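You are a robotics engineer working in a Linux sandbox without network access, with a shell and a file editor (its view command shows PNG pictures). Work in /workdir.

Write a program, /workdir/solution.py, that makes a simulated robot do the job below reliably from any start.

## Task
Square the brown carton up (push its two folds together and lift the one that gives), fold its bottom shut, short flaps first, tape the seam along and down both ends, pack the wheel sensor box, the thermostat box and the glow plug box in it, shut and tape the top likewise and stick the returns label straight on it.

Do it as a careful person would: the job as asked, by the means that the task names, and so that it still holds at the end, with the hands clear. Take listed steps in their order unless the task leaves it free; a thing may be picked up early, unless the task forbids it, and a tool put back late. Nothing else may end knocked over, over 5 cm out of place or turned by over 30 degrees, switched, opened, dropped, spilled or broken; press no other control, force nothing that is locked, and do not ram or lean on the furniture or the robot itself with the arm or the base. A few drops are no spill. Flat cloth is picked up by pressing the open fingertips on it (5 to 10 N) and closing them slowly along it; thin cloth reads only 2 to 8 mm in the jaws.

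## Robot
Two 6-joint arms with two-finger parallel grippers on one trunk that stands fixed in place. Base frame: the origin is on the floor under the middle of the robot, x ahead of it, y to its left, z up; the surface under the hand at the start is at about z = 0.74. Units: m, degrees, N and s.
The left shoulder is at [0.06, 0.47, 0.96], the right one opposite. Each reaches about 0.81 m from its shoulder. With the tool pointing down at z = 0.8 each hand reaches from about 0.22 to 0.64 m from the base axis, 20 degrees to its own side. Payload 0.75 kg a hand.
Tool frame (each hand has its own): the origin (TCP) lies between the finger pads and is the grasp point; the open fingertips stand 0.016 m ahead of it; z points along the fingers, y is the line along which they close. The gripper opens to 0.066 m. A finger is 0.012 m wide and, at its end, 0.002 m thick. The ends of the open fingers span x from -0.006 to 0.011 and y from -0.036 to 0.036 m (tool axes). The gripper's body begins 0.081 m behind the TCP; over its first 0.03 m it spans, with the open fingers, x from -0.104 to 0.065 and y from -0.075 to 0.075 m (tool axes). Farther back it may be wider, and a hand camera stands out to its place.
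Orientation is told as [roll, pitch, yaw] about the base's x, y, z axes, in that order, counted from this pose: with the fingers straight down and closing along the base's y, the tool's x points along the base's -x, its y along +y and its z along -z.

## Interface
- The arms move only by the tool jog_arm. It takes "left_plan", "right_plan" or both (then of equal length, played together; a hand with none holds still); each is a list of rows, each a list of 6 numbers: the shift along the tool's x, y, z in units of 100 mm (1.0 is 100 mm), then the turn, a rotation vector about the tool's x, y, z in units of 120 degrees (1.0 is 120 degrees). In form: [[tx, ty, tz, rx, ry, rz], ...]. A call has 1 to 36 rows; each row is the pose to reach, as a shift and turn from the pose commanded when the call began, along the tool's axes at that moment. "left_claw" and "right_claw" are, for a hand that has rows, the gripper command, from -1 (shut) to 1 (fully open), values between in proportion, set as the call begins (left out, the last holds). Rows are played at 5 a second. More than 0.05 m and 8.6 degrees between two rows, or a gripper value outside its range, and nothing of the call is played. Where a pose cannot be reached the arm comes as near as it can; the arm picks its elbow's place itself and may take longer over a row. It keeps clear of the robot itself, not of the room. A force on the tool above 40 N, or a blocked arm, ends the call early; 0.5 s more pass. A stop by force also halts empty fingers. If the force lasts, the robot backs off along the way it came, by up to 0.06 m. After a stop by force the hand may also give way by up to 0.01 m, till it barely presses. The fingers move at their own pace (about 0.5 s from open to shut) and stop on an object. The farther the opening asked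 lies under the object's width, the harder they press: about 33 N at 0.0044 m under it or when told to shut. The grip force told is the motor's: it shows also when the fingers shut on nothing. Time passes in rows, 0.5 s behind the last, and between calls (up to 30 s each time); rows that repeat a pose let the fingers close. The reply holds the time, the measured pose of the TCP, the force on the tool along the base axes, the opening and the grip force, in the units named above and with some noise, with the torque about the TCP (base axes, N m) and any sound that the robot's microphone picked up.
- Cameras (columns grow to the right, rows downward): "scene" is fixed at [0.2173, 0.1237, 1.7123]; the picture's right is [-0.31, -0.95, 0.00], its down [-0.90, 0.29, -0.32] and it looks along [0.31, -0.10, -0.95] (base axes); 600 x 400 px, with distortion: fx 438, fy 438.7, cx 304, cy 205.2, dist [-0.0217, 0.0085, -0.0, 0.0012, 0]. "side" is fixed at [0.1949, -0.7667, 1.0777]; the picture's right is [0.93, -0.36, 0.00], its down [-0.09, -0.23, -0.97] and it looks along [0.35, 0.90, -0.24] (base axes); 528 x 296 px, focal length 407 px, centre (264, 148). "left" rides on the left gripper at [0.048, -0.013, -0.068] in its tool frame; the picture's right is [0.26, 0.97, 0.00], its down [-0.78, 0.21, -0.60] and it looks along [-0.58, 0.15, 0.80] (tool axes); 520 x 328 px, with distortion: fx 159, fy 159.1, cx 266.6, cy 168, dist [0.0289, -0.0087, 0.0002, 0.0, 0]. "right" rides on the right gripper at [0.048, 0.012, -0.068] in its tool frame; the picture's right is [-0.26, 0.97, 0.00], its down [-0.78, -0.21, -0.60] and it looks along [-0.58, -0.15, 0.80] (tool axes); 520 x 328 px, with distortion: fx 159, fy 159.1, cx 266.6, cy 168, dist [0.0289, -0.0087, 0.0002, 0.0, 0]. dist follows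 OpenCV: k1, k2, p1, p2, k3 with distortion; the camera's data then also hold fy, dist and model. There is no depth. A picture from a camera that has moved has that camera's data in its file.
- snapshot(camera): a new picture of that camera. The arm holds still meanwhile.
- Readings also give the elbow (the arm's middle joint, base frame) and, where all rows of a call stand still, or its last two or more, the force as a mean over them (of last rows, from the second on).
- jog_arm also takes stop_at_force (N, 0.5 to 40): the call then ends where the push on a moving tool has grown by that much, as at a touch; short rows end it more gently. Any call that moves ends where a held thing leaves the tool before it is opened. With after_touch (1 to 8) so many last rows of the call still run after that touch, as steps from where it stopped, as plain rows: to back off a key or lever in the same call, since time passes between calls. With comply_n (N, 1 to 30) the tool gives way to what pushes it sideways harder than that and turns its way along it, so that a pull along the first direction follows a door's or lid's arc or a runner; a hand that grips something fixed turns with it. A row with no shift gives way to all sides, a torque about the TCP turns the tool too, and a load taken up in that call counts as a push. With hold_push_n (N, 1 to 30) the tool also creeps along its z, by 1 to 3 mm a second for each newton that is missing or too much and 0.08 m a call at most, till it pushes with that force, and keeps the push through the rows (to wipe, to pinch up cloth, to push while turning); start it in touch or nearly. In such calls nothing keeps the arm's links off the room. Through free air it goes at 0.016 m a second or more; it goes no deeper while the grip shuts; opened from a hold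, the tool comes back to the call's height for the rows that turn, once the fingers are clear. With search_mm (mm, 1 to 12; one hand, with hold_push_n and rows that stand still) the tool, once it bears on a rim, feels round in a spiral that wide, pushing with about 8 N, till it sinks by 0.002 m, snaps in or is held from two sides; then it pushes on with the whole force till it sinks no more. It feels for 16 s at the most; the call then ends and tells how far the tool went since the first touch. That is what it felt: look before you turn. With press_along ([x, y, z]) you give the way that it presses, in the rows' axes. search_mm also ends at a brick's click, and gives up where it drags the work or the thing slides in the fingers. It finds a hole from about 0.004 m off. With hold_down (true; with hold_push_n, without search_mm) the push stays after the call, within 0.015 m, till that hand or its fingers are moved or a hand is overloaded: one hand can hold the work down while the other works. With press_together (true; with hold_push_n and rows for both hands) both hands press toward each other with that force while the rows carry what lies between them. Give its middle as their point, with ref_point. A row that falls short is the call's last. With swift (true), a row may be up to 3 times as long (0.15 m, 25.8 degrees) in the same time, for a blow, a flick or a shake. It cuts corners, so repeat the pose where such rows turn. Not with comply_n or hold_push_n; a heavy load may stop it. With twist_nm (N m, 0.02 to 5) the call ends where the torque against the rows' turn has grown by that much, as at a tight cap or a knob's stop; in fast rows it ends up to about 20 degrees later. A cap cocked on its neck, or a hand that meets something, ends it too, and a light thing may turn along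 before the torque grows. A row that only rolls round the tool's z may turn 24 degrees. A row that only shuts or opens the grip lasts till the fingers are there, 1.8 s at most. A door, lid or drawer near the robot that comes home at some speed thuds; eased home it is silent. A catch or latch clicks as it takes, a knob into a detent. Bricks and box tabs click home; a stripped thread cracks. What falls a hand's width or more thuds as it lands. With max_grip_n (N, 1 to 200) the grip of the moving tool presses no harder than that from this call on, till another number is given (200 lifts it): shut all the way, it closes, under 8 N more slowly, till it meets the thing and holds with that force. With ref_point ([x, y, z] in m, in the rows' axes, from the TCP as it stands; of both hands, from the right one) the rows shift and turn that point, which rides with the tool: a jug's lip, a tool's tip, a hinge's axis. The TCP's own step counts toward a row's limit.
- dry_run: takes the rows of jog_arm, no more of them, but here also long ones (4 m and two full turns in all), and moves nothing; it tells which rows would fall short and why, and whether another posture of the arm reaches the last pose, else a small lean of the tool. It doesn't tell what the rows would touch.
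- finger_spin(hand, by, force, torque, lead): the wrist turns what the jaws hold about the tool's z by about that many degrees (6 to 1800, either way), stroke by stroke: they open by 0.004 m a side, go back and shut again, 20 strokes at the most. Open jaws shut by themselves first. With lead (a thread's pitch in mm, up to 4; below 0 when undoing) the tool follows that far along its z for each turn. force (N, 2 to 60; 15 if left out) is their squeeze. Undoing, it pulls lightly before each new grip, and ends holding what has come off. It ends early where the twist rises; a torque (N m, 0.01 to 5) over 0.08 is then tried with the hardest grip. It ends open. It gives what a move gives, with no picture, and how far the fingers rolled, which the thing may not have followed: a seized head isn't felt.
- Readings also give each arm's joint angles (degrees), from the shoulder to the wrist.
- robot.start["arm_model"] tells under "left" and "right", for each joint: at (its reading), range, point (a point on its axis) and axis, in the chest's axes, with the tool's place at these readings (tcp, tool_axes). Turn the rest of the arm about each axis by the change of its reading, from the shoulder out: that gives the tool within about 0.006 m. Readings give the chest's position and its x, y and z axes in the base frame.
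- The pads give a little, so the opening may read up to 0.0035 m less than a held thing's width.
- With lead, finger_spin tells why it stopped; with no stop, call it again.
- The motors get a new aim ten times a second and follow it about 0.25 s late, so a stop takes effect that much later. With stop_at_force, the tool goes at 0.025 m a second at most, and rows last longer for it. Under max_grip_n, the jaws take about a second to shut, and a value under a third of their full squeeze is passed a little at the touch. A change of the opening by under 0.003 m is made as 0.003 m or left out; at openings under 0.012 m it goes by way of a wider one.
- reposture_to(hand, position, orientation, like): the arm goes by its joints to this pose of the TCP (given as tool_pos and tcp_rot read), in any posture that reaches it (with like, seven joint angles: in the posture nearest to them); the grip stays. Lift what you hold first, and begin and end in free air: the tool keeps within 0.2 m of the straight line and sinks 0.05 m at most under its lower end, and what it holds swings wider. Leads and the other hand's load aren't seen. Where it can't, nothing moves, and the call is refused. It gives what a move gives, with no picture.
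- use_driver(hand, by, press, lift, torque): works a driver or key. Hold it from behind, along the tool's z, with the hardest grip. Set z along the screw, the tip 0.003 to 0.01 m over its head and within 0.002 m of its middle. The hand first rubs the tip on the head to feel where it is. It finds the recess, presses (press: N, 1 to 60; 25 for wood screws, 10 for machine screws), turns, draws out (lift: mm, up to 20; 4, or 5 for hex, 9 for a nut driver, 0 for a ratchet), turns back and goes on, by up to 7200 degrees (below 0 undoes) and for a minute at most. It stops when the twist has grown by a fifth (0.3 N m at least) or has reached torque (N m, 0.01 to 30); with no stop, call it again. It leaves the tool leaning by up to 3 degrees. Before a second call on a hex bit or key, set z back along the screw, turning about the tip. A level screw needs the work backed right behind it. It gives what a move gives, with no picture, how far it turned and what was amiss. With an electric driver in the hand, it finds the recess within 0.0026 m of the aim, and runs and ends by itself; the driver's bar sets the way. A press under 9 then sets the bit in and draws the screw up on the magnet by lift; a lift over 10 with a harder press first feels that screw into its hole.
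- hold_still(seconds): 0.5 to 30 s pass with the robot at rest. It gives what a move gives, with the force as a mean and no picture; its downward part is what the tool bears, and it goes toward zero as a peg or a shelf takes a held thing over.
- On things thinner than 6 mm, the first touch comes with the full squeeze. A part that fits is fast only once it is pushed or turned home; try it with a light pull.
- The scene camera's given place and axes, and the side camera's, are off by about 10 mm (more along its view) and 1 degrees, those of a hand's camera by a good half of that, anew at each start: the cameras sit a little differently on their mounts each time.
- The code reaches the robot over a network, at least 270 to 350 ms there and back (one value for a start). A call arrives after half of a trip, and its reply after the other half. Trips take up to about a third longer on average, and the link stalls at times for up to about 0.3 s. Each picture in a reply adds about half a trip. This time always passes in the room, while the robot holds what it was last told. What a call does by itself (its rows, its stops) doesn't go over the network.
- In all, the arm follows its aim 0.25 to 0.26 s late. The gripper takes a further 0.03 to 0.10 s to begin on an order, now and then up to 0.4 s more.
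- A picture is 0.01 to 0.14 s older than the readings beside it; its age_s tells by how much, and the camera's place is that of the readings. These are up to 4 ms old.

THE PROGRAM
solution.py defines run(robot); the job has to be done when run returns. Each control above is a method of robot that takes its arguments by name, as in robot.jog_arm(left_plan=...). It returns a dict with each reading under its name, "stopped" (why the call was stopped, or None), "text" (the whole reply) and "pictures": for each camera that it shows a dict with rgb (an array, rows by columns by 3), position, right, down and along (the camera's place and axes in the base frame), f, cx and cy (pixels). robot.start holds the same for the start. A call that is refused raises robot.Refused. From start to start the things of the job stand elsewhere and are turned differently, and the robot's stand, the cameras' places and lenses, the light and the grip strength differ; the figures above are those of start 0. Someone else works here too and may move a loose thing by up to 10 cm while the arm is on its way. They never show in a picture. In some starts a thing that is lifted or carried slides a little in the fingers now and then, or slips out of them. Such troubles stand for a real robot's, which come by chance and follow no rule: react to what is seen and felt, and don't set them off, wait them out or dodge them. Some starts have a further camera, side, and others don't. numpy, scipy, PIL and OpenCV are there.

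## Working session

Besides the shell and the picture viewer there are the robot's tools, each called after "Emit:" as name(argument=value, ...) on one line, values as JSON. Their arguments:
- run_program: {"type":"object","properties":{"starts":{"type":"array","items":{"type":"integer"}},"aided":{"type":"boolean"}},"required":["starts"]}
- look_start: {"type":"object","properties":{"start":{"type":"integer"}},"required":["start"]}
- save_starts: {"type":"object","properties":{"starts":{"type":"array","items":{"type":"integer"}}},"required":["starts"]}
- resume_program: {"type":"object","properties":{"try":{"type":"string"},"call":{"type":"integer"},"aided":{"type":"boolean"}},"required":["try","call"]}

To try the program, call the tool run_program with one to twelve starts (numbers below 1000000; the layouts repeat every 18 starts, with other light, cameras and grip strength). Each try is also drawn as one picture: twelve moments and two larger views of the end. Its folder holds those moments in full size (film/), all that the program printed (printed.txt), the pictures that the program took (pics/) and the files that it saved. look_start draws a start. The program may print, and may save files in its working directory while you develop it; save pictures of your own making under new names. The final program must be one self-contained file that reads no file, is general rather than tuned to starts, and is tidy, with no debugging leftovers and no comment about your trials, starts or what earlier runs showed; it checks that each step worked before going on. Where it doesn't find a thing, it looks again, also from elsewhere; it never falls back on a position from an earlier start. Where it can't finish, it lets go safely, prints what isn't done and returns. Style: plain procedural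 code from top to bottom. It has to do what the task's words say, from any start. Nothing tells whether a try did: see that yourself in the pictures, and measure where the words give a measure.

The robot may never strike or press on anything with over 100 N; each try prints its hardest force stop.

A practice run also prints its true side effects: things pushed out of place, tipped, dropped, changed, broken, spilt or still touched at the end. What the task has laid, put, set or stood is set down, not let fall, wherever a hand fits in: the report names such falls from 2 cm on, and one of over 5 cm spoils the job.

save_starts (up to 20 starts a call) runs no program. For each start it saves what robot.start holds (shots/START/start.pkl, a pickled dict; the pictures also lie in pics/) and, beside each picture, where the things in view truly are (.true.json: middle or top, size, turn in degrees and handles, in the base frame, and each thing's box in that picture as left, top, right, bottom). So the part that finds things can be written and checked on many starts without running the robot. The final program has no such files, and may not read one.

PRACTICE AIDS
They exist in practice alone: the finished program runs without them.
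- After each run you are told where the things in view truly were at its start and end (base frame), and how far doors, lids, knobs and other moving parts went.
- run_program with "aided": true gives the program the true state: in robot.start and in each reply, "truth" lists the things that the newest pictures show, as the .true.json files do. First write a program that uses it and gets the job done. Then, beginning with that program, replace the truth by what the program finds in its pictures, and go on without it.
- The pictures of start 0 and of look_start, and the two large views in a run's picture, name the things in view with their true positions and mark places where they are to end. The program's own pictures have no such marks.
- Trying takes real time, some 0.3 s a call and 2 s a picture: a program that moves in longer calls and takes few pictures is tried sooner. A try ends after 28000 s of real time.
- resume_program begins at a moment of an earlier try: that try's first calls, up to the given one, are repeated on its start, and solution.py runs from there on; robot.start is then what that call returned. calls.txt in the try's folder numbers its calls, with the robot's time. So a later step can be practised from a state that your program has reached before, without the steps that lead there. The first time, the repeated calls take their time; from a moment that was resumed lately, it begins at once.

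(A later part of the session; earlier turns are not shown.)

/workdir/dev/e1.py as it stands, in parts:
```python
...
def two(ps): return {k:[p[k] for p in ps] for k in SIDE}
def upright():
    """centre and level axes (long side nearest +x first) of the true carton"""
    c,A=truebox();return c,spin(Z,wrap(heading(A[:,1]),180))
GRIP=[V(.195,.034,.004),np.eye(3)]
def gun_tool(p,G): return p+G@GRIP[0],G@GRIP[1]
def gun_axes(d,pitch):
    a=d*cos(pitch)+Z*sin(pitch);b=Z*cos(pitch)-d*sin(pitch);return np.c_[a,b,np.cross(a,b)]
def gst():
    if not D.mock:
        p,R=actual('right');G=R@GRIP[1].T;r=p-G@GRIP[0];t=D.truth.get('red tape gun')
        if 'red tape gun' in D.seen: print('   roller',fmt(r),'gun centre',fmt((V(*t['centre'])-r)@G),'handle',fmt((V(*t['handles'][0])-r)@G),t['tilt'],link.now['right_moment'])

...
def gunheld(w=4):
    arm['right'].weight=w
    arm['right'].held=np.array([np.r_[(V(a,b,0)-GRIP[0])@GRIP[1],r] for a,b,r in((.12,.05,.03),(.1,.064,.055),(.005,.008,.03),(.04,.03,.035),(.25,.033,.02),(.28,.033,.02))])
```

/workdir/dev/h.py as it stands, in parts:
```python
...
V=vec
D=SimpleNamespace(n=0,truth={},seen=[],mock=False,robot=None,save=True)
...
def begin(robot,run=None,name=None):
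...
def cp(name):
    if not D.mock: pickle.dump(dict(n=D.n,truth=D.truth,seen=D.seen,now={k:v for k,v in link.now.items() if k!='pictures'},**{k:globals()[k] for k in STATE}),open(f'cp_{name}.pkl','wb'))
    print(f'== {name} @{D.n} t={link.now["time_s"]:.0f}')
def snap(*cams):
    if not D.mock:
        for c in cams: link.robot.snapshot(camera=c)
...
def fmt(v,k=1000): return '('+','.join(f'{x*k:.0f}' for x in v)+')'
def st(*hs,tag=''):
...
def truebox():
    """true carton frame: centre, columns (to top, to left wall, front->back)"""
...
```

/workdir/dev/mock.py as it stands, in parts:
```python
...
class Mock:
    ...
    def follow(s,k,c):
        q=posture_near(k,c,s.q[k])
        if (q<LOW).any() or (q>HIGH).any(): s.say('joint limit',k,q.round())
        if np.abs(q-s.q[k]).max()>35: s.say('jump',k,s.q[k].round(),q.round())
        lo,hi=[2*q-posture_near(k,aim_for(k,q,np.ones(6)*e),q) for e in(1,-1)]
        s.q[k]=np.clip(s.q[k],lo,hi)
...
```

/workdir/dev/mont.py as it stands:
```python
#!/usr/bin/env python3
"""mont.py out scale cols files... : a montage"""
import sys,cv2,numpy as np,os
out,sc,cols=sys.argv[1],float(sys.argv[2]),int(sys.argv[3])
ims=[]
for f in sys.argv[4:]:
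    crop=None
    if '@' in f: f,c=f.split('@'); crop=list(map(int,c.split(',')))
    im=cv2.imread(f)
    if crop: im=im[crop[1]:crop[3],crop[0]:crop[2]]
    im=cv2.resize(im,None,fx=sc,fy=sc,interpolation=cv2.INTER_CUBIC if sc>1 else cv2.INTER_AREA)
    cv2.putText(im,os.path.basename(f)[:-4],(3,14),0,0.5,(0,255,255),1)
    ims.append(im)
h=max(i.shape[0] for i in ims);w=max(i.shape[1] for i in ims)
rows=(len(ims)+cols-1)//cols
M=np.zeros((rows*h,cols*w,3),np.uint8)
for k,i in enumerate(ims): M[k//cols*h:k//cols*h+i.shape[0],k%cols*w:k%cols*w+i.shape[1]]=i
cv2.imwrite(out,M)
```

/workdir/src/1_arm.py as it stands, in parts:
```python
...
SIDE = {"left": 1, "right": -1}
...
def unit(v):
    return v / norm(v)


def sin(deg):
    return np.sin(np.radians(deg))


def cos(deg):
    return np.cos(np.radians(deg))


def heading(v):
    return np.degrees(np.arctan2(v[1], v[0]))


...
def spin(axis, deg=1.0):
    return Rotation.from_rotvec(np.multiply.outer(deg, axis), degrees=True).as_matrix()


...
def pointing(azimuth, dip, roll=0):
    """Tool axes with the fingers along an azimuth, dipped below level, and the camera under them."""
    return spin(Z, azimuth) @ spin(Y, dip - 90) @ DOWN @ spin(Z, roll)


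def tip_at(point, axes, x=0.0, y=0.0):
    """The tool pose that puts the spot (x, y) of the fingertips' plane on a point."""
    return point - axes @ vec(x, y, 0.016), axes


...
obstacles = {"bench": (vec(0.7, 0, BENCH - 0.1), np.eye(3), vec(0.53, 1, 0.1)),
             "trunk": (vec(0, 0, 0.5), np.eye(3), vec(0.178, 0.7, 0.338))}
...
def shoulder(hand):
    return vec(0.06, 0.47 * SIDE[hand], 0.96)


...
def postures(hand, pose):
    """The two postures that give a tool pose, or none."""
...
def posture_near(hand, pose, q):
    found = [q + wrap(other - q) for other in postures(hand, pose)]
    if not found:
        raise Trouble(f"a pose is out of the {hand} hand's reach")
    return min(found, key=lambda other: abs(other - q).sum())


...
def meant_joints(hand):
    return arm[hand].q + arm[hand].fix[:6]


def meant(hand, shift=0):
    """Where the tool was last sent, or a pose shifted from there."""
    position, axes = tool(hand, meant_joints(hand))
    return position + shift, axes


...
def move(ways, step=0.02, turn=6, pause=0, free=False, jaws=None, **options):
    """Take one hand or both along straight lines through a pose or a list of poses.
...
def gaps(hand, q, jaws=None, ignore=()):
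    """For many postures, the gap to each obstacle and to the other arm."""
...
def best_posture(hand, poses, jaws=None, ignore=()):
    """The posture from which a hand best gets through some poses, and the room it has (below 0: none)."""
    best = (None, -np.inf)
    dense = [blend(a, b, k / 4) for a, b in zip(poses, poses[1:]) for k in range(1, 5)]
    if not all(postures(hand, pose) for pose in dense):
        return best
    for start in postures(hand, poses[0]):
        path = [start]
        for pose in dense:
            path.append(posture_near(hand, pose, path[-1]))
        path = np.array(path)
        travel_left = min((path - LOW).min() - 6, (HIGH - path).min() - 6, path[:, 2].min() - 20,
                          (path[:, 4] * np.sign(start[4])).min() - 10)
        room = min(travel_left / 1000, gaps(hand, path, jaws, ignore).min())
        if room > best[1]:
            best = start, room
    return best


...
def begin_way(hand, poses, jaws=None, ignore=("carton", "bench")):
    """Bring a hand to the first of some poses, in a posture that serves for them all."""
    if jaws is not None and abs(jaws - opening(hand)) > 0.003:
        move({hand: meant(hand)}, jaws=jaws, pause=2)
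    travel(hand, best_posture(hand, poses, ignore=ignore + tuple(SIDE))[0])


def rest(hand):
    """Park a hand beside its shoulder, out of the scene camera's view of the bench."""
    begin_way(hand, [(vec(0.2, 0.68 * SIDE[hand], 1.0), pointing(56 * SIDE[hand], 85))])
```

```bash
cd /workdir
python - <<'E'
s=open('src/1_arm.py').read()
s=s.replace("""        if room > best[1]:
            best = start, room""","""        if travel_left > 0 and room > best[1]:
            best = start, room""")
s=s.replace("path[:, 2].min() - 20","path[:, 2].min() - 18")
open('src/1_arm.py','w').write(s)
E
cat > solution.py <<'E'
import sys; sys.path.insert(0,'/workdir/dev')
from e1 import *
def run(robot):
    begin(robot,'030_start0','held')
    c,T=upright();print(c,heading(T[:,0]));d=-T[:,0]
    obstacles['carton']=(c-Z*.04,T,V(.125,.09,.095))
    a=V(cos(82),sin(82),0);G0=np.c_[a,np.cross(-Z,a),-Z];g0=V(.556,-.536,.769)
    GRIP[0]=V(.182,.036,.007)
    def up(s):
        G=spin(G0@V(-60,25,0),s)@G0;k=V(0,0,.029)
        return gun_tool(g0+G0@k-G@k+Z*.011*np.sqrt(1-min(1,G[2,2]**2)),G)
    print(up(1))
    W=[gun_tool(g0+Z*.05,G0)]+[up(s) for s in np.linspace(0,1,9)]
    begin_way('right',W,.045,('gun',));move({'right':W[1]},step=.008)
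    move({'right':W[1]},jaws=0,pause=6,max_grip_n=200);del obstacles['gun']
    gunheld(3)
    move({'right':W[2:]},step=.012);gst();gunheld(5)
    move({'right':gun_tool(g0+V(0,0,.1),gun_axes(a,40))},free=True);st('right');snap('side','scene');gst()
    top=c[2]+.0525
    def at(s,z,p): return gun_tool(V(*c[:2],top+z)+d*s,gun_axes(d,p))
    W=[at(-.15,.04,72),at(-.15,-.05,72),at(-.13,0,72),at(0,.01,45),at(.135,0,30),at(.135,-.05,30),at(.135,-.05,60)]
    begin_way('right',W);move({'right':W[1]},step=.01,free=True);st(*SIDE);snap('side','scene','left');gst()
    cp('ready')
E
python dev/mock.py 2>&1 | tail -20
```

```text
[ 0.4611 -0.0124  0.876 ] -4.004172940709395
(array([ 0.54  , -0.3809,  0.8528]), array([[-0.0757,  0.4746,  0.877 ],
       [ 0.9342, -0.2737,  0.2288],
       [ 0.3486,  0.8366, -0.4226]]))
Traceback (most recent call last):
  File "/workdir/dev/mock.py", line 49, in <module>
    runpy.run_path(sys.argv[1] if len(sys.argv)>1 else '/workdir/solution.py')['run'](Mock())
    ~~~~~~~~~~~~~~~~~~~~~~~~~~~~~~~~~~~~~~~~~~~~~~~~~~~~~~~~~~~~~~~~~~~~~~~~~~~~~~~~~^^^^^^^^
  File "/workdir/solution.py", line 14, in run
    begin_way('right',W,.045,('gun',));move({'right':W[1]},step=.008)
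    ~~~~~~~~~^^^^^^^^^^^^^^^^^^^^^^^^^
  File "/workdir/src/1_arm.py", line 347, in begin_way
    travel(hand, best_posture(hand, poses, ignore=ignore + tuple(SIDE))[0])
    ~~~~~~^^^^^^^^^^^^^^^^^^^^^^^^^^^^^^^^^^^^^^^^^^^^^^^^^^^^^^^^^^^^^^^^^
  File "/workdir/src/1_arm.py", line 334, in travel
    raise Trouble(f"a pose is out of the {hand} hand's reach")
h.Trouble: a pose is out of the right hand's reach
```

```bash
cd /workdir && cat >> dev/h.py <<'E'
def why(hand,poses):
    q=None
    for p in poses:
        ps=postures(hand,p)
        if not ps: print('  out of reach',fmt(p[0]),round(norm(p[0]-p[1]@LINKS[5]-shoulder(hand)),3));continue
        q=ps[0] if q is None else posture_near(hand,p,q)
        g=gaps(hand,q[None])[0];print('  ',fmt(p[0]),fmt(q,1),(list(obstacles)+['base','other'])[g.argmin()],round(g.min(),3))
E
sed -i "s/    print(up(1))//; s/    begin_way('right',W,.045/    if D.mock: why('right',W)\n    begin_way('right',W,.045/; s/G=spin(G0@V(-60,25,0),s)@G0/G=spin(Z,30*s*s)@spin(G0@V(-55,35,0),s)@G0/; s/    begin_way('right',W);/    if D.mock: why('right',W)\n    begin_way('right',W);/; s/gun_axes(a,40)/gun_axes(spin(Z,45)@a,40)/" solution.py; python dev/mock.py 2>&1 | tail -30
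```

```text
   (586,-367,818) (8,34,93,16,32,90) gun 0.005
   (566,-371,833) (6,27,104,37,23,65) gun 0.021
   (543,-379,847) (2,23,113,69,23,28) gun 0.04
   (518,-391,859) (-3,19,121,90,32,-1) feeder 0.041
   (492,-407,869) (-11,19,126,94,46,-15) feeder 0.042
   (466,-431,875) (-20,22,128,90,61,-23) feeder 0.058
MOCK [15] gun right -0.001
MOCK [15] gun right -0.008
MOCK [16] gun right -0.035
MOCK [18] bench right -0.018
  out of reach (589,-14,1153) 0.607
   (589,-14,1063) (26,54,42,93,60,66) carton 0.001
   (569,-13,1113) (27,47,46,91,59,70) carton -0.018
   (359,2,1093) (44,14,105,118,49,6) other -0.032
   (188,14,1051) (68,5,128,155,45,-42) other -0.087
   (188,14,1001) (68,13,130,158,55,-47) other -0.061
   (267,8,1054) (55,10,120,137,49,2) other -0.064
Traceback (most recent call last):
  File "/workdir/dev/mock.py", line 49, in <module>
    runpy.run_path(sys.argv[1] if len(sys.argv)>1 else '/workdir/solution.py')['run'](Mock())
    ~~~~~~~~~~~~~~~~~~~~~~~~~~~~~~~~~~~~~~~~~~~~~~~~~~~~~~~~~~~~~~~~~~~~~~~~~~~~~~~~~^^^^^^^^
  File "/workdir/solution.py", line 24, in run
    begin_way('right',W);move({'right':W[1]},step=.01,free=True);st(*SIDE);snap('side','scene','left');gst()
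    ~~~~~~~~~^^^^^^^^^^^
  File "/workdir/src/1_arm.py", line 347, in begin_way
    travel(hand, best_posture(hand, poses, ignore=ignore + tuple(SIDE))[0])
    ~~~~~~^^^^^^^^^^^^^^^^^^^^^^^^^^^^^^^^^^^^^^^^^^^^^^^^^^^^^^^^^^^^^^^^^
  File "/workdir/src/1_arm.py", line 334, in travel
    raise Trouble(f"a pose is out of the {hand} hand's reach")
h.Trouble: a pose is out of the right hand's reach
```

```bash
cd /workdir && cat >> dev/e1.py <<'E'
def yaw0(turn,to):
    c,A=truebox()
    obstacles['carton']=(c,A,V(.137,.125,.09))
    rest('right')
    def yw(s,up=0):
        T=spin(Z,turn*s);cc=c+(V(*to,c[2])-c)*s
        return cc+T@V(.087,.07,.124+up),T@pointing(-90,55)
    W=[yw(0,.05),yw(0)]+[yw(t,.002) for t in np.linspace(0,1,6)]
    begin_way('left',W,.03);move({'left':W[1]},step=.01);move({'left':W[1]},jaws=0,pause=5)
    move({'left':W[2:]},step=.012);st('left')
    move({'left':yw(1)},jaws=.03,pause=3);move({'left':yw(1,.05)},free=True);snap('scene');st()
    c,T=(V(*to,.876),spin(Z,turn-90)) if D.mock else upright()
    obstacles['carton']=(c,T,V(.125,.09,.137));return c,T
def long0(c,T):
    def lg(a,off=0):
        o={}
        for k,s in SIDE.items():
            d=T[:,1]*s;R=T@(pointing(-20,50) if s>0 else pointing(90,45));f=Z*cos(a)-d*sin(a);n=d*cos(a)+Z*sin(a)
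            o[k]=tip_at(c+T@V(-.06 if s>0 else -.05,0,.0505)+d*.087+f*(.075 if s>0 else np.interp(a,(45,90),(.07,.05)))+n*(.008+off),R)
        return o
    for k in SIDE: begin_way(k,two([lg(0,.02),lg(45),lg(90)])[k],0)
    move(two([lg(t) for t in np.arange(0,91,5)]));st(*SIDE)
    hold=lambda z:tip_at(c+T@V(-.07,.008,.0525+z),T@pointing(0,50),.006)
    move({'left':hold(.004)},step=.005,turn=3)
    move({'left':hold(.004)},jaws=.06,pause=4);st(*SIDE)
    move({'left':hold(-.012)},step=.004);st(*SIDE)
    move({'right':meant('right',T@V(0,-.06,.06))},free=True);st('left')
    obstacles['carton']=(c-Z*.04,T,V(.125,.09,.095))
def takegun0():
    a=V(cos(82),sin(82),0);G0=np.c_[a,np.cross(-Z,a),-Z];g0=V(.556,-.536,.769)
    def up(s):
        G=spin(Z,30*s*s)@spin(G0@V(-55,35,0),s)@G0;k=V(0,0,.029)
        return gun_tool(g0+G0@k-G@k+Z*.011*np.sqrt(1-min(1,G[2,2]**2)),G)
    W=[gun_tool(g0+Z*.05,G0)]+[up(s) for s in np.linspace(0,1,9)]
    begin_way('right',W,.045,('gun',));del obstacles['gun'];move({'right':W[1]},step=.008)
    move({'right':W[1]},jaws=0,pause=6,max_grip_n=200)
    gunheld(3)
    move({'right':W[2:]},step=.012);gst();gunheld(5)
    move({'right':gun_tool(g0+V(0,0,.1),gun_axes(spin(Z,45)@a,40))},free=True);st('right');gst()
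GRIP[0]=V(.182,.036,.007)
E
cat > solution.py <<'E'
import sys; sys.path.insert(0,'/workdir/dev')
from e1 import *
def run(robot):
    begin(robot,'029_start0','short')
    c,T=yaw0(38,(.44,-.07));long0(c,T);snap('scene');cp('held')
    if not D.mock: c,T=upright()
    print(c,heading(T[:,0]));d=-T[:,0]
    takegun0();snap('side','scene');gst()
    top=c[2]+.0525
    def at(s,z,p): return gun_tool(V(*c[:2],top+z)+d*s,gun_axes(d,p))
    W=[at(-.17,-.05,75),at(-.15,-.05,75),at(-.13,0,75),at(0,.01,55),at(.135,0,30),at(.135,-.05,30),at(.135,-.05,60)]
    if D.mock: why('right',W)
    begin_way('right',W);move({'right':W[1]},step=.01,free=True);st(*SIDE);snap('side','scene','left');gst()
    cp('ready')
E
python dev/mock.py 2>&1 | tail -20
```

```text
   (543,-190,1064) (26,12,115,160,38,1) carton 0.021
   (530,-174,1064) (29,11,115,165,38,-3) carton 0.001
   (518,-158,1114) (32,6,112,167,28,-4) carton -0.018
   (399,-7,1108) (62,11,105,225,35,-74) other -0.017
   (276,151,1051) (83,36,77,249,50,-119) other -0.085
   (276,151,1001) (83,41,79,244,52,-111) other -0.059
   (326,88,1054) (76,26,93,238,47,-77) other -0.062
Traceback (most recent call last):
  File "/workdir/dev/mock.py", line 49, in <module>
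    runpy.run_path(sys.argv[1] if len(sys.argv)>1 else '/workdir/solution.py')['run'](Mock())
    ~~~~~~~~~~~~~~~~~~~~~~~~~~~~~~~~~~~~~~~~~~~~~~~~~~~~~~~~~~~~~~~~~~~~~~~~~~~~~~~~~^^^^^^^^
  File "/workdir/solution.py", line 13, in run
    begin_way('right',W);move({'right':W[1]},step=.01,free=True);st(*SIDE);snap('side','scene','left');gst()
    ~~~~~~~~~^^^^^^^^^^^
  File "/workdir/src/1_arm.py", line 347, in begin_way
    travel(hand, best_posture(hand, poses, ignore=ignore + tuple(SIDE))[0])
    ~~~~~~^^^^^^^^^^^^^^^^^^^^^^^^^^^^^^^^^^^^^^^^^^^^^^^^^^^^^^^^^^^^^^^^^
  File "/workdir/src/1_arm.py", line 334, in travel
    raise Trouble(f"a pose is out of the {hand} hand's reach")
h.Trouble: a pose is out of the right hand's reach
```

```bash
cd /workdir && python - <<'E'
s=open('dev/e1.py').read()
i=s.index('def takegun0')
s=s[:i]+'''def rollup(g0,G0):
    p0=gun_tool(g0,G0)[0];n=unit(np.cross(Z,p0-shoulder('right')));W=[]
    for s in np.linspace(0,1,16):
        G=spin(n,-80*s)@G0@spin(Z,35*min(1,1.5*s));k=V(0,0,.029)
        p,R=gun_tool(g0+G0@k-G@k+Z*.011*sin(80*s),G);W.append((p-n*(n@(p-p0)),R))
    return W
def joints_of(hand,W,q):
    o=[q]
    for w in W: o.append(posture_near(hand,w,o[-1]))
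    return o[1:]
def takegun0():
    a=V(cos(82),sin(82),0);G0=np.c_[a,np.cross(-Z,a),-Z];g0=V(.556,-.536,.769)
    W=[gun_tool(g0+Z*.05,G0),gun_tool(g0,G0)]
    begin_way('right',W,.045,('gun',));del obstacles['gun'];move({'right':W[1]},step=.008)
    move({'right':W[1]},jaws=0,pause=6,max_grip_n=200)
    gunheld(3)
    Q=joints_of('right',rollup(g0,G0),meant_joints('right'))
    if D.mock: why('right',rollup(g0,G0))
    follow({'right':Q});gst();gunheld(5);print(link.now['right_joint angles'],Q[-1])
    move({'right':meant('right',Z*.1)},free=True);st('right');gst()
GRIP[:]=V(.182,.036,.007),spin(Z,180)
'''
open('dev/e1.py','w').write(s)
E
python dev/mock.py 2>&1 | tail -40
```

```text
== held @74 t=41
[ 0.44  -0.07   0.876] -52.0
MOCK [8] gun right -0.001
   (617,-361,762) (11,58,52,0,69,-71) bench -0.026
   (624,-359,773) (11,54,58,0,62,-67) bench -0.016
   (630,-358,784) (11,51,64,0,55,-64) bench -0.006
   (634,-358,798) (11,47,69,0,48,-60) bench 0.004
   (636,-357,812) (11,43,75,0,41,-57) bench 0.004
   (636,-357,826) (11,40,80,0,34,-53) bench 0.005
   (634,-357,841) (11,36,86,0,26,-50) bench 0.005
   (630,-358,856) (11,32,91,0,19,-46) bench 0.005
   (624,-359,871) (11,29,97,0,11,-43) bench 0.005
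   (616,-361,884) (11,26,103,0,4,-39) bench 0.004
   (607,-363,897) (11,23,108,0,-4,-36) bench 0.003
   (593,-366,905) (11,20,115,0,-14,-36) bench 0.002
   (578,-368,911) (11,19,120,0,-23,-36) bench 0.0
   (563,-371,916) (11,18,126,0,-33,-36) bench -0.001
   (548,-374,919) (11,18,131,0,-43,-36) bench -0.003
   (533,-377,921) (11,19,135,0,-54,-36) bench -0.006
MOCK [8] bench right -0.026
[ 10.9486  18.0644   0.     136.1414   1.333  -55.7238 -33.3079] [ 11.0944  18.8124 135.1149   0.     -53.9273 -35.9056]
   (543,-190,1064) (26,12,115,160,38,-179) carton 0.021
   (530,-174,1064) (29,11,115,165,38,-183) carton 0.001
   (518,-158,1114) (32,6,112,167,28,-184) carton -0.018
   (399,-7,1108) (62,11,105,225,35,-254) other -0.018
   (276,151,1051) (83,36,77,249,50,-299) other -0.085
   (276,151,1001) (83,41,79,244,52,-291) other -0.059
   (326,88,1054) (76,26,93,238,47,-257) other -0.062
== ready @83 t=63
```

```bash
cd /workdir && sed -i "s/for s in np.linspace(0,1,16):/for s in np.linspace(0,1,16)[:13]:/; s/    if D.mock: why('right',rollup(g0,G0))//" dev/e1.py; python dev/mock.py 2>&1 | grep MOCK
```

```text
MOCK [8] gun right -0.001
MOCK [8] bench right -0.026
```

Emit:
resume_program(try="029_start0", call=57, aided=true)

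```text
start 0: the program ran to its end; ended at 302 s after 34 calls; force stops 0; side effects: returns carton back bottom is still touched; returns carton front bottom is still touched; returns gun is still touched; picture: runs/032_start0/film.png
truly, at the start (base frame, m): brown carton middle [0.48, 0.065, 0.742], turned -90.0 degrees; wheel sensor box middle [0.374, 0.247, 0.758], turned -176.0 degrees; brown carton inside top [0.435, 0.065, 0.828], turned -90.0 degrees; thermostat box middle [0.511, 0.342, 0.76], turned -53.0 degrees; glow plug box middle [0.623, 0.282, 0.754], turned 59.0 degrees; returns label middle [0.405, -0.33, 0.815], turned -90.0 degrees; brown carton back bottom flap middle [0.386, -0.105, 0.752], turned to 0.0 degrees (shut 90.0, open 0.0); brown carton right bottom flap middle [0.39, -0.14, 0.745], turned to -0.0 degrees (shut 90.0, open 0.0); brown carton front bottom flap middle [0.386, 0.065, 0.742], turned to 0.0 degrees (shut 90.0, open 0.0); brown carton back wall middle [0.48, -0.105, 0.752], turned to 178.0 degrees (shut 90.0, open 0.0); brown carton left bottom flap middle [0.39, 0.1, 0.749], turned to 0.0 degrees (shut 90.0, open 0.0); brown carton left wall middle [0.48, 0.1, 0.749], turned to 2.0 degrees (shut 90.0, open 0.0); brown carton back top flap middle [0.574, -0.105, 0.752], turned to 0.0 degrees (shut 90.0, open 0.0); brown carton right top flap middle [0.57, -0.14, 0.745], turned to -0.0 degrees (shut 90.0, open 0.0); brown carton front top flap middle [0.574, 0.065, 0.742], turned to 0.0 degrees (shut 90.0, open 0.0); brown carton left top flap middle [0.57, 0.1, 0.749], turned to 0.0 degrees (shut 90.0, open 0.0)
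truly, at the end (base frame, m): brown carton middle [0.361, -0.12, 0.876], turned -52.0 degrees; wheel sensor box middle [0.373, 0.264, 0.758], turned -176.0 degrees; brown carton inside top [0.429, -0.066, 0.921], turned -52.0 degrees; thermostat box middle [0.511, 0.342, 0.76], turned -53.0 degrees; glow plug box middle [0.623, 0.288, 0.754], turned 59.0 degrees; returns label middle [0.405, -0.33, 0.815], turned -90.0 degrees; brown carton left bottom flap middle [0.382, -0.006, 0.92], turned to 93.6 degrees (shut 90.0, open 0.0); red tape gun middle [0.527, -0.199, 1.022], turned -57.0 degrees; brown carton back bottom flap middle [0.466, -0.042, 0.928], turned to 89.3 degrees (shut 90.0, open 0.0); brown carton left wall middle [0.356, 0.029, 0.876], turned to 88.7 degrees (shut 90.0, open 0.0); brown carton front bottom flap middle [0.395, -0.093, 0.927], turned to 89.7 degrees (shut 90.0, open 0.0); brown carton back wall middle [0.5, -0.016, 0.876], turned to 91.3 degrees (shut 90.0, open 0.0); brown carton right bottom flap middle [0.48, -0.129, 0.92], turned to 93.4 degrees (shut 90.0, open 0.0); brown carton left top flap middle [0.357, 0.028, 0.786], turned to 1.3 degrees (shut 90.0, open 0.0); brown carton right wall middle [0.506, -0.164, 0.876], turned to 88.7 degrees (shut 90.0, open 0.0); brown carton front top flap middle [0.365, -0.116, 0.783], turned to 7.0 degrees (shut 90.0, open 0.0)
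truly, parts that move: brown carton back bottom flap turns from 90 (shut) to 0 (open) degrees: 0 at the start, -0.6 to 89.3 on the way, 89.3 at the end; brown carton right bottom flap turns from 90 (shut) to 0 (open) degrees: -0 at the start, -0 to 93.6 on the way, 93.4 at the end; brown carton front bottom flap turns from 90 (shut) to 0 (open) degrees: 0 at the start, 0 to 89.7 on the way, 89.7 at the end; brown carton back wall turns from 90 (shut) to 0 (open) degrees: 178 at the start, 90.6 to 178 on the way, 91.3 at the end; brown carton left bottom flap turns from 90 (shut) to 0 (open) degrees: 0 at the start, 0 to 93.7 on the way, 93.6 at the end; brown carton left wall turns from 90 (shut) to 0 (open) degrees: 2 at the start, 2 to 89.4 on the way, 88.7 at the end; brown carton back top flap turns from 90 (shut) to 0 (open) degrees: 0 at the start, -2.4 to 0 on the way, -0.5 at the end; brown carton right top flap turns from 90 (shut) to 0 (open) degrees: -0 at the start, -0 to -0 on the way, 0 at the end
[63] l:e=(-1,0,-0) F=(8,-8,1) o=2.9 C=(364,-115,877) y-53 t89 w=88 b:94/94/0/-1 t:1/?/1/0
[66] C=(365,-114,876) y-53 t90 w=88 b:94/94/0/-1 t:1/?/1/0
[72] l:e=(-1,-4,8) F=(1,-2,8) o=0.0 r:e=(1,2,9) F=(3,4,9) o=0.0 C=(363,-119,876) y-52 t90 w=88 b:94/94/82/82 t:1/?/7/-2
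[74] l:e=(1,-2,10) F=(2,-1,1) o=60.6 r:e=(-1,2,4) F=(-0,0,8) o=0.0 C=(360,-120,876) y-52 t90 w=89 b:94/93/86/71 t:1/?/8/-1
[75] l:e=(-0,-5,14) F=(-1,1,10) o=60.3 r:e=(-1,2,2) F=(0,1,5) o=0.0 C=(360,-120,876) y-52 t90 w=89 b:94/93/89/88 t:1/?/8/-1
[76] l:e=(-0,-5,13) F=(0,2,10) o=60.3 C=(360,-120,876) y-52 t90 w=89 b:94/93/90/89 t:1/?/8/-1
== held @77 t=275
[ 0.4299 -0.0685  0.876 ] -52.32640666016954
   roller (511,-458,757) gun centre (142,51,-2) handle (235,33,-1) 63 [0.22, 0.12, -0.02]
[11.2, 18.4, 0.0, 121.6, 1.9, -24.6, -33.2] [ 11.0944  18.6176 120.4786  -0.     -23.0962 -35.9056]
[84] r:e=(0,0,0) F=(1,0,-11) o=21.7 C=(361,-120,876) y-52 t90 w=89 b:94/93/90/89 t:1/?/7/-0
   roller (514,-456,860) gun centre (141,50,-1) handle (235,33,-1) 63 [0.3, -0.25, -0.03]
   roller (514,-456,860) gun centre (141,50,-1) handle (235,33,-1) 63 [0.3, -0.25, -0.03]
[88] l:e=(0,-5,13) F=(1,1,10) o=60.3 r:e=(0,0,0) F=(8,3,-8) o=21.7 C=(361,-120,876) y-52 t90 w=89 b:94/93/90/89 t:1/?/7/?
   roller (519,-188,876) gun centre (138,50,-2) handle (232,34,-1) 89 [0.27, -0.1, 0.09]
== ready @91 t=300
```

```bash
cd /workdir && python dev/mont.py v/a.png 1.0 3 $(ls runs/032_start0/s0*.png | tail -6)
```

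```text
(no output)
```

View /workdir/v/a.png

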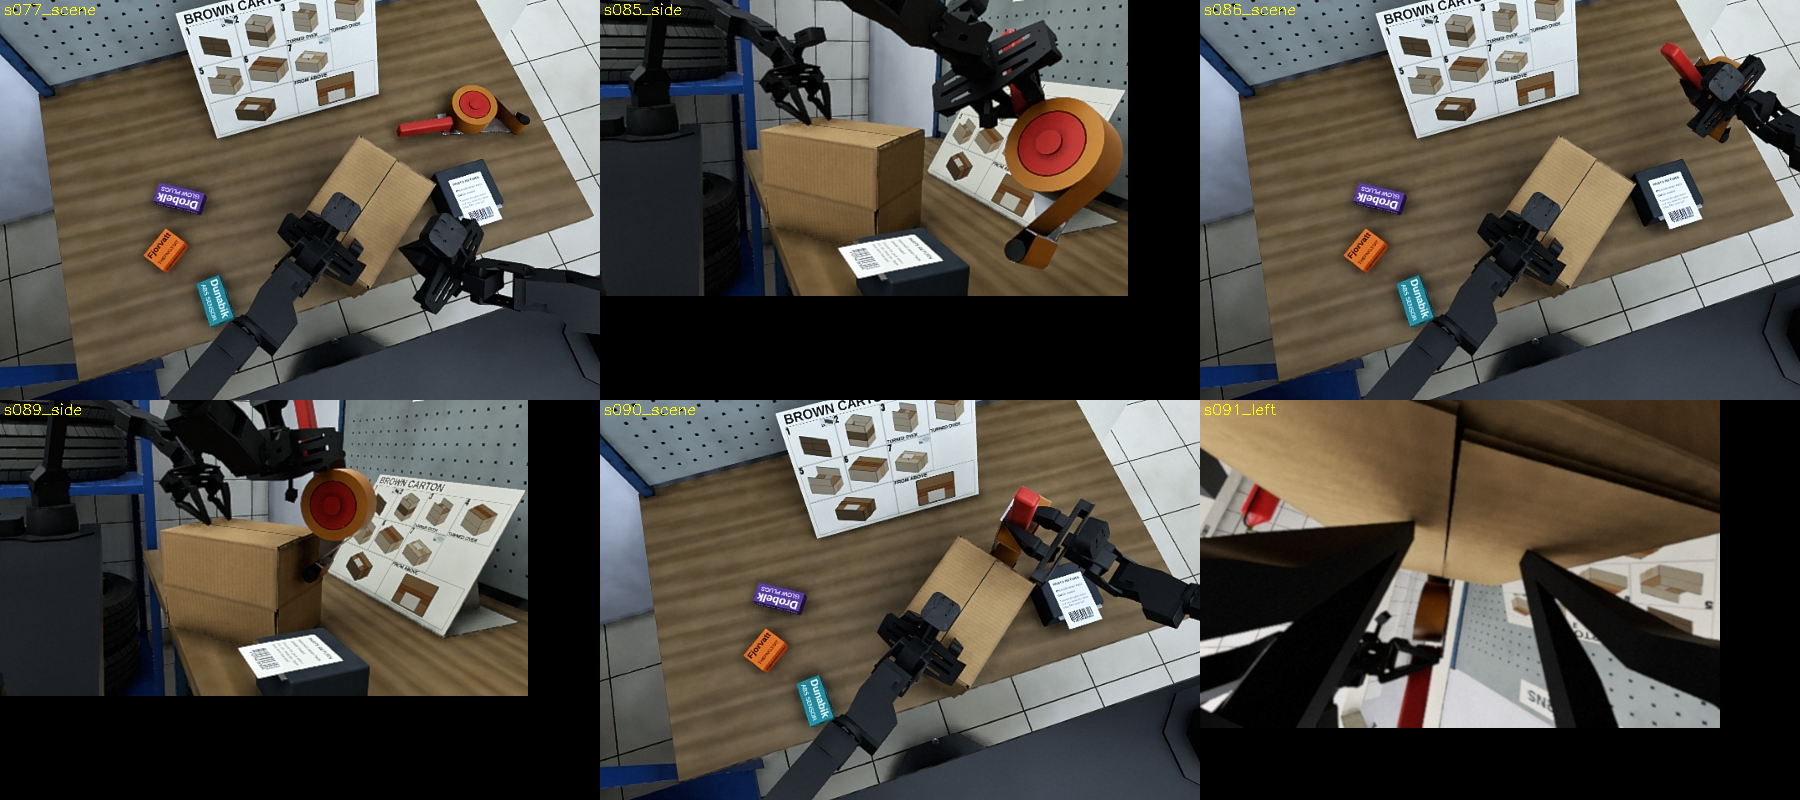

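```bash
cd /workdir
cat > solution.py <<'E'
import sys; sys.path.insert(0,'/workdir/dev')
from e1 import *
def run(robot):
    begin(robot,'032_start0','ready')
    c,T=V(.4305,-.0675,.876),spin(Z,-52.2);d=-T[:,0]
    top=.929;r=.011;L=.1235
    def at(s,z,p): return gun_tool(V(*c[:2],top+z)+d*s,gun_axes(d,p))
    def go(*w,step=.006,cams=('side',)): move({'right':[at(*x) for x in w]},step=step,turn=3);st(*SIDE);snap(*cams);gst()
    go((-L-r,-.05,75))
    go((-L-r+.010,-.05,75))
    go((-L-r+.010,-.025,75))
    go((-L-r+.010,-.003,75),(-L,.003,75),(-L+.02,.003,75))
    go((-.03,.003,75),cams=('side','scene'))
    cp('half')
    hold=lambda z:tip_at(c+T@V(-.02,.065,.0525+z),T@pointing(-60,55),.006)
    move({'left':meant('left',Z*.03)},free=True);st('right');move({'left':hold(.02)},jaws=0);move({'left':hold(-.012)},step=.005);st(*SIDE)
    go((L-.02,.003,35),cams=('side','scene'))
    go((L,.003,30),(L+.003,0,30),(L+.003,-.05,30),cams=('side','scene'))
    cp('down')
    go((L+.003,-.05,45));go((L+.003,-.05,60));go((L+.008,-.05,75))
    go((L+.05,-.05,60),cams=('side','scene'))
E
python dev/mock.py 2>&1 | tail -40
```

```text
== half @96 t=11
Traceback (most recent call last):
  File "/workdir/dev/mock.py", line 49, in <module>
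    runpy.run_path(sys.argv[1] if len(sys.argv)>1 else '/workdir/solution.py')['run'](Mock())
    ~~~~~~~~~~~~~~~~~~~~~~~~~~~~~~~~~~~~~~~~~~~~~~~~~~~~~~~~~~~~~~~~~~~~~~~~~~~~~~~~~^^^^^^^^
  File "/workdir/solution.py", line 16, in run
    move({'left':meant('left',Z*.03)},free=True);st('right');move({'left':hold(.02)},jaws=0);move({'left':hold(-.012)},step=.005);st(*SIDE)
                                                             ~~~~^^^^^^^^^^^^^^^^^^^^^^^^^^^
  File "/workdir/src/1_arm.py", line 240, in move
    paths[hand].append(posture_near(hand, blend(a, b, (k + 1) / count), paths[hand][-1]))
                       ~~~~~~~~~~~~^^^^^^^^^^^^^^^^^^^^^^^^^^^^^^^^^^^^^^^^^^^^^^^^^^^^^
  File "/workdir/src/1_arm.py", line 143, in posture_near
    raise Trouble(f"a pose is out of the {hand} hand's reach")
h.Trouble: a pose is out of the left hand's reach
```

```bash
cd /workdir && sed -i "s/T@V(-.02,.065,.0525+z),T@pointing(-60,55)/T@V(-.06,.07,.0525+z),T@pointing(-62,48)/" solution.py; python dev/mock.py 2>&1 | tail
```

```text
== half @96 t=11
MOCK [17, 8] other arm right -0.001
== down @102 t=32
```

Emit:
resume_program(try="032_start0", call=91, aided=true)

```text
start 0: the program ran to its end; ended at 356 s after 30 calls; force stops 0; side effects: returns carton back bottom is still touched; returns gun is still touched; picture: runs/033_start0/film.png
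truly, at the start (base frame, m): brown carton middle [0.48, 0.065, 0.742], turned -90.0 degrees; wheel sensor box middle [0.374, 0.247, 0.758], turned -176.0 degrees; brown carton inside top [0.435, 0.065, 0.828], turned -90.0 degrees; thermostat box middle [0.511, 0.342, 0.76], turned -53.0 degrees; glow plug box middle [0.623, 0.282, 0.754], turned 59.0 degrees; returns label middle [0.405, -0.33, 0.815], turned -90.0 degrees; brown carton back bottom flap middle [0.386, -0.105, 0.752], turned to 0.0 degrees (shut 90.0, open 0.0); brown carton right bottom flap middle [0.39, -0.14, 0.745], turned to -0.0 degrees (shut 90.0, open 0.0); brown carton front bottom flap middle [0.386, 0.065, 0.742], turned to 0.0 degrees (shut 90.0, open 0.0); brown carton back wall middle [0.48, -0.105, 0.752], turned to 178.0 degrees (shut 90.0, open 0.0); brown carton left bottom flap middle [0.39, 0.1, 0.749], turned to 0.0 degrees (shut 90.0, open 0.0); brown carton left wall middle [0.48, 0.1, 0.749], turned to 2.0 degrees (shut 90.0, open 0.0); brown carton back top flap middle [0.574, -0.105, 0.752], turned to 0.0 degrees (shut 90.0, open 0.0); brown carton right top flap middle [0.57, -0.14, 0.745], turned to -0.0 degrees (shut 90.0, open 0.0); brown carton front top flap middle [0.574, 0.065, 0.742], turned to 0.0 degrees (shut 90.0, open 0.0); brown carton left top flap middle [0.57, 0.1, 0.749], turned to 0.0 degrees (shut 90.0, open 0.0)
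truly, at the end (base frame, m): brown carton middle [0.363, -0.118, 0.876], turned -52.0 degrees; wheel sensor box middle [0.373, 0.264, 0.758], turned -176.0 degrees; brown carton inside top [0.431, -0.065, 0.921], turned -52.0 degrees; thermostat box middle [0.511, 0.342, 0.76], turned -53.0 degrees; glow plug box middle [0.623, 0.288, 0.754], turned 59.0 degrees; returns label middle [0.405, -0.33, 0.815], turned -90.0 degrees; brown carton back bottom flap middle [0.467, -0.04, 0.927], turned to 90.5 degrees (shut 90.0, open 0.0); red tape gun middle [0.331, 0.084, 1.061], turned -57.0 degrees; brown carton left bottom flap middle [0.383, -0.004, 0.92], turned to 93.5 degrees (shut 90.0, open 0.0); brown carton back wall middle [0.501, -0.013, 0.876], turned to 90.7 degrees (shut 90.0, open 0.0); brown carton left wall middle [0.357, 0.031, 0.876], turned to 89.3 degrees (shut 90.0, open 0.0); brown carton front bottom flap middle [0.397, -0.092, 0.927], turned to 90.1 degrees (shut 90.0, open 0.0); brown carton right bottom flap middle [0.481, -0.128, 0.921], turned to 93.4 degrees (shut 90.0, open 0.0); brown carton left top flap middle [0.358, 0.03, 0.786], turned to 1.3 degrees (shut 90.0, open 0.0); brown carton right wall middle [0.507, -0.162, 0.876], turned to 89.3 degrees (shut 90.0, open 0.0); brown carton front top flap middle [0.366, -0.116, 0.783], turned to 4.5 degrees (shut 90.0, open 0.0)
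truly, parts that move: brown carton back bottom flap turns from 90 (shut) to 0 (open) degrees: 0 at the start, -0.6 to 90.5 on the way, 90.5 at the end; brown carton right bottom flap turns from 90 (shut) to 0 (open) degrees: -0 at the start, -0 to 93.6 on the way, 93.4 at the end; brown carton front bottom flap turns from 90 (shut) to 0 (open) degrees: 0 at the start, 0 to 90.1 on the way, 90.1 at the end; brown carton back wall turns from 90 (shut) to 0 (open) degrees: 178 at the start, 90.6 to 178 on the way, 90.7 at the end; brown carton left bottom flap turns from 90 (shut) to 0 (open) degrees: 0 at the start, 0 to 93.7 on the way, 93.5 at the end; brown carton left wall turns from 90 (shut) to 0 (open) degrees: 2 at the start, 2 to 89.4 on the way, 89.3 at the end; brown carton back top flap turns from 90 (shut) to 0 (open) degrees: 0 at the start, -2.4 to 0 on the way, -0.4 at the end; brown carton right top flap turns from 90 (shut) to 0 (open) degrees: -0 at the start, -0 to -0 on the way, 0 at the end
876) y-52 t90 w=89 b:94/93/90/89 t:1/?/?/-0
   roller (515,-175,880) gun centre (134,50,11) handle (227,34,20) 85 [-0.08, -0.45, -0.03]
[96] l:e=(0,-5,13) F=(0,1,10) o=60.3 r:e=(3,-2,1) F=(4,-3,-11) o=21.7 C=(361,-120,876) y-52 t90 w=89 b:94/93/90/89 t:1/?/7/-0
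   roller (515,-172,906) gun centre (133,50,11) handle (226,33,20) 85 [-0.11, -0.37, 0.08]
[98] ['heard: rip']
[98] l:e=(0,-5,13) F=(-0,0,12) o=60.3 r:e=(3,-6,7) F=(10,0,-2) o=21.7 C=(361,-120,876) y-52 t90 w=89 b:94/93/90/89 t:1/?/7/-0
   roller (507,-163,940) gun centre (133,53,11) handle (226,32,21) 85 [-0.69, -0.33, -0.01]
[100] ['heard: rip, rip']
[100] l:e=(0,-5,12) F=(2,1,8) o=60.3 r:e=(1,-1,15) F=(-4,-6,3) o=22.3 C=(361,-119,876) y-52 t90 w=89 b:94/93/90/90 t:1/?/7/-0
   roller (459,-91,947) gun centre (133,55,11) handle (225,32,20) 87 [-0.3, 0.01, 0.12]
== half @102 t=315
[103] r:e=(1,-1,15) F=(-2,-5,3) o=22.3 C=(362,-118,876) y-52 t90 w=89 b:94/93/90/90 t:1/?/5/?
[105] l:e=(3,1,11) F=(3,2,16) o=0.0 r:e=(1,-1,15) F=(-3,-5,2) o=22.3 C=(363,-118,876) y-52 t90 w=89 b:94/93/90/91 t:1/?/5/?
[106] ['heard: rip, rip, rip, rip, rip']
[107] l:e=(3,1,11) F=(3,1,14) o=0.0 r:e=(2,0,4) F=(-2,-9,-1) o=22.0 C=(363,-118,876) y-52 t90 w=89 b:94/93/90/90 t:1/?/5/?
   roller (372,14,938) gun centre (132,55,11) handle (225,35,19) 89 [-0.13, 0.03, 0.21]
[110] ['heard: snap, rip']
[110] l:e=(3,1,11) F=(3,0,14) o=0.0 r:e=(-0,3,14) F=(1,2,7) o=24.4 C=(363,-118,876) y-52 t90 w=89 b:94/93/90/90 t:1/?/5/?
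   roller (364,30,906) gun centre (136,63,12) handle (224,28,19) 90 [-1.15, -0.42, 0.08]
== down @112 t=340
[113] ['heard: rip']
[113] l:e=(3,1,11) F=(3,1,15) o=0.0 r:e=(-1,2,23) F=(-0,9,3) o=24.9 C=(363,-118,876) y-52 t90 w=89 b:94/93/90/90 t:1/?/5/?
   roller (366,30,911) gun centre (138,65,11) handle (224,27,19) 90 [-0.88, -0.57, -0.27]
[115] l:e=(3,1,11) F=(3,0,14) o=0.0 r:e=(-3,-0,34) F=(-0,9,8) o=25.5 C=(363,-118,876) y-52 t90 w=89 b:94/93/90/90 t:1/?/5/?
   roller (370,29,919) gun centre (138,66,12) handle (223,25,19) 90 [-0.88, -0.72, -0.16]
[117] ['heard: rip']
[117] l:e=(3,1,11) F=(3,2,14) o=0.0 r:e=(-4,-2,48) F=(-0,7,14) o=26.4 C=(363,-118,876) y-52 t90 w=89 b:94/93/90/90 t:1/?/5/?
   roller (370,35,929) gun centre (140,67,11) handle (223,22,19) 90 [-0.87, -0.69, -0.27]
[119] ['heard: rip, rip']
[119] l:e=(3,1,11) F=(1,3,15) o=0.0 r:e=(4,-0,19) F=(-1,-9,6) o=28.1 C=(363,-118,876) y-52 t90 w=89 b:94/93/90/91 t:1/?/5/?
   roller (344,64,903) gun centre (143,70,11) handle (223,19,19) 89 [-1.05, -0.68, 0.17]
```

```bash
cd /workdir && python dev/mont.py v/a.png 1.6 4 $(for f in runs/033_start0/s*_side.png; do echo $f@80,40,380,260; done) $(for f in runs/033_start0/s*_scene.png; do echo $f@200,100,500,320; done|tail -2)
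```

```text
(no output)
```

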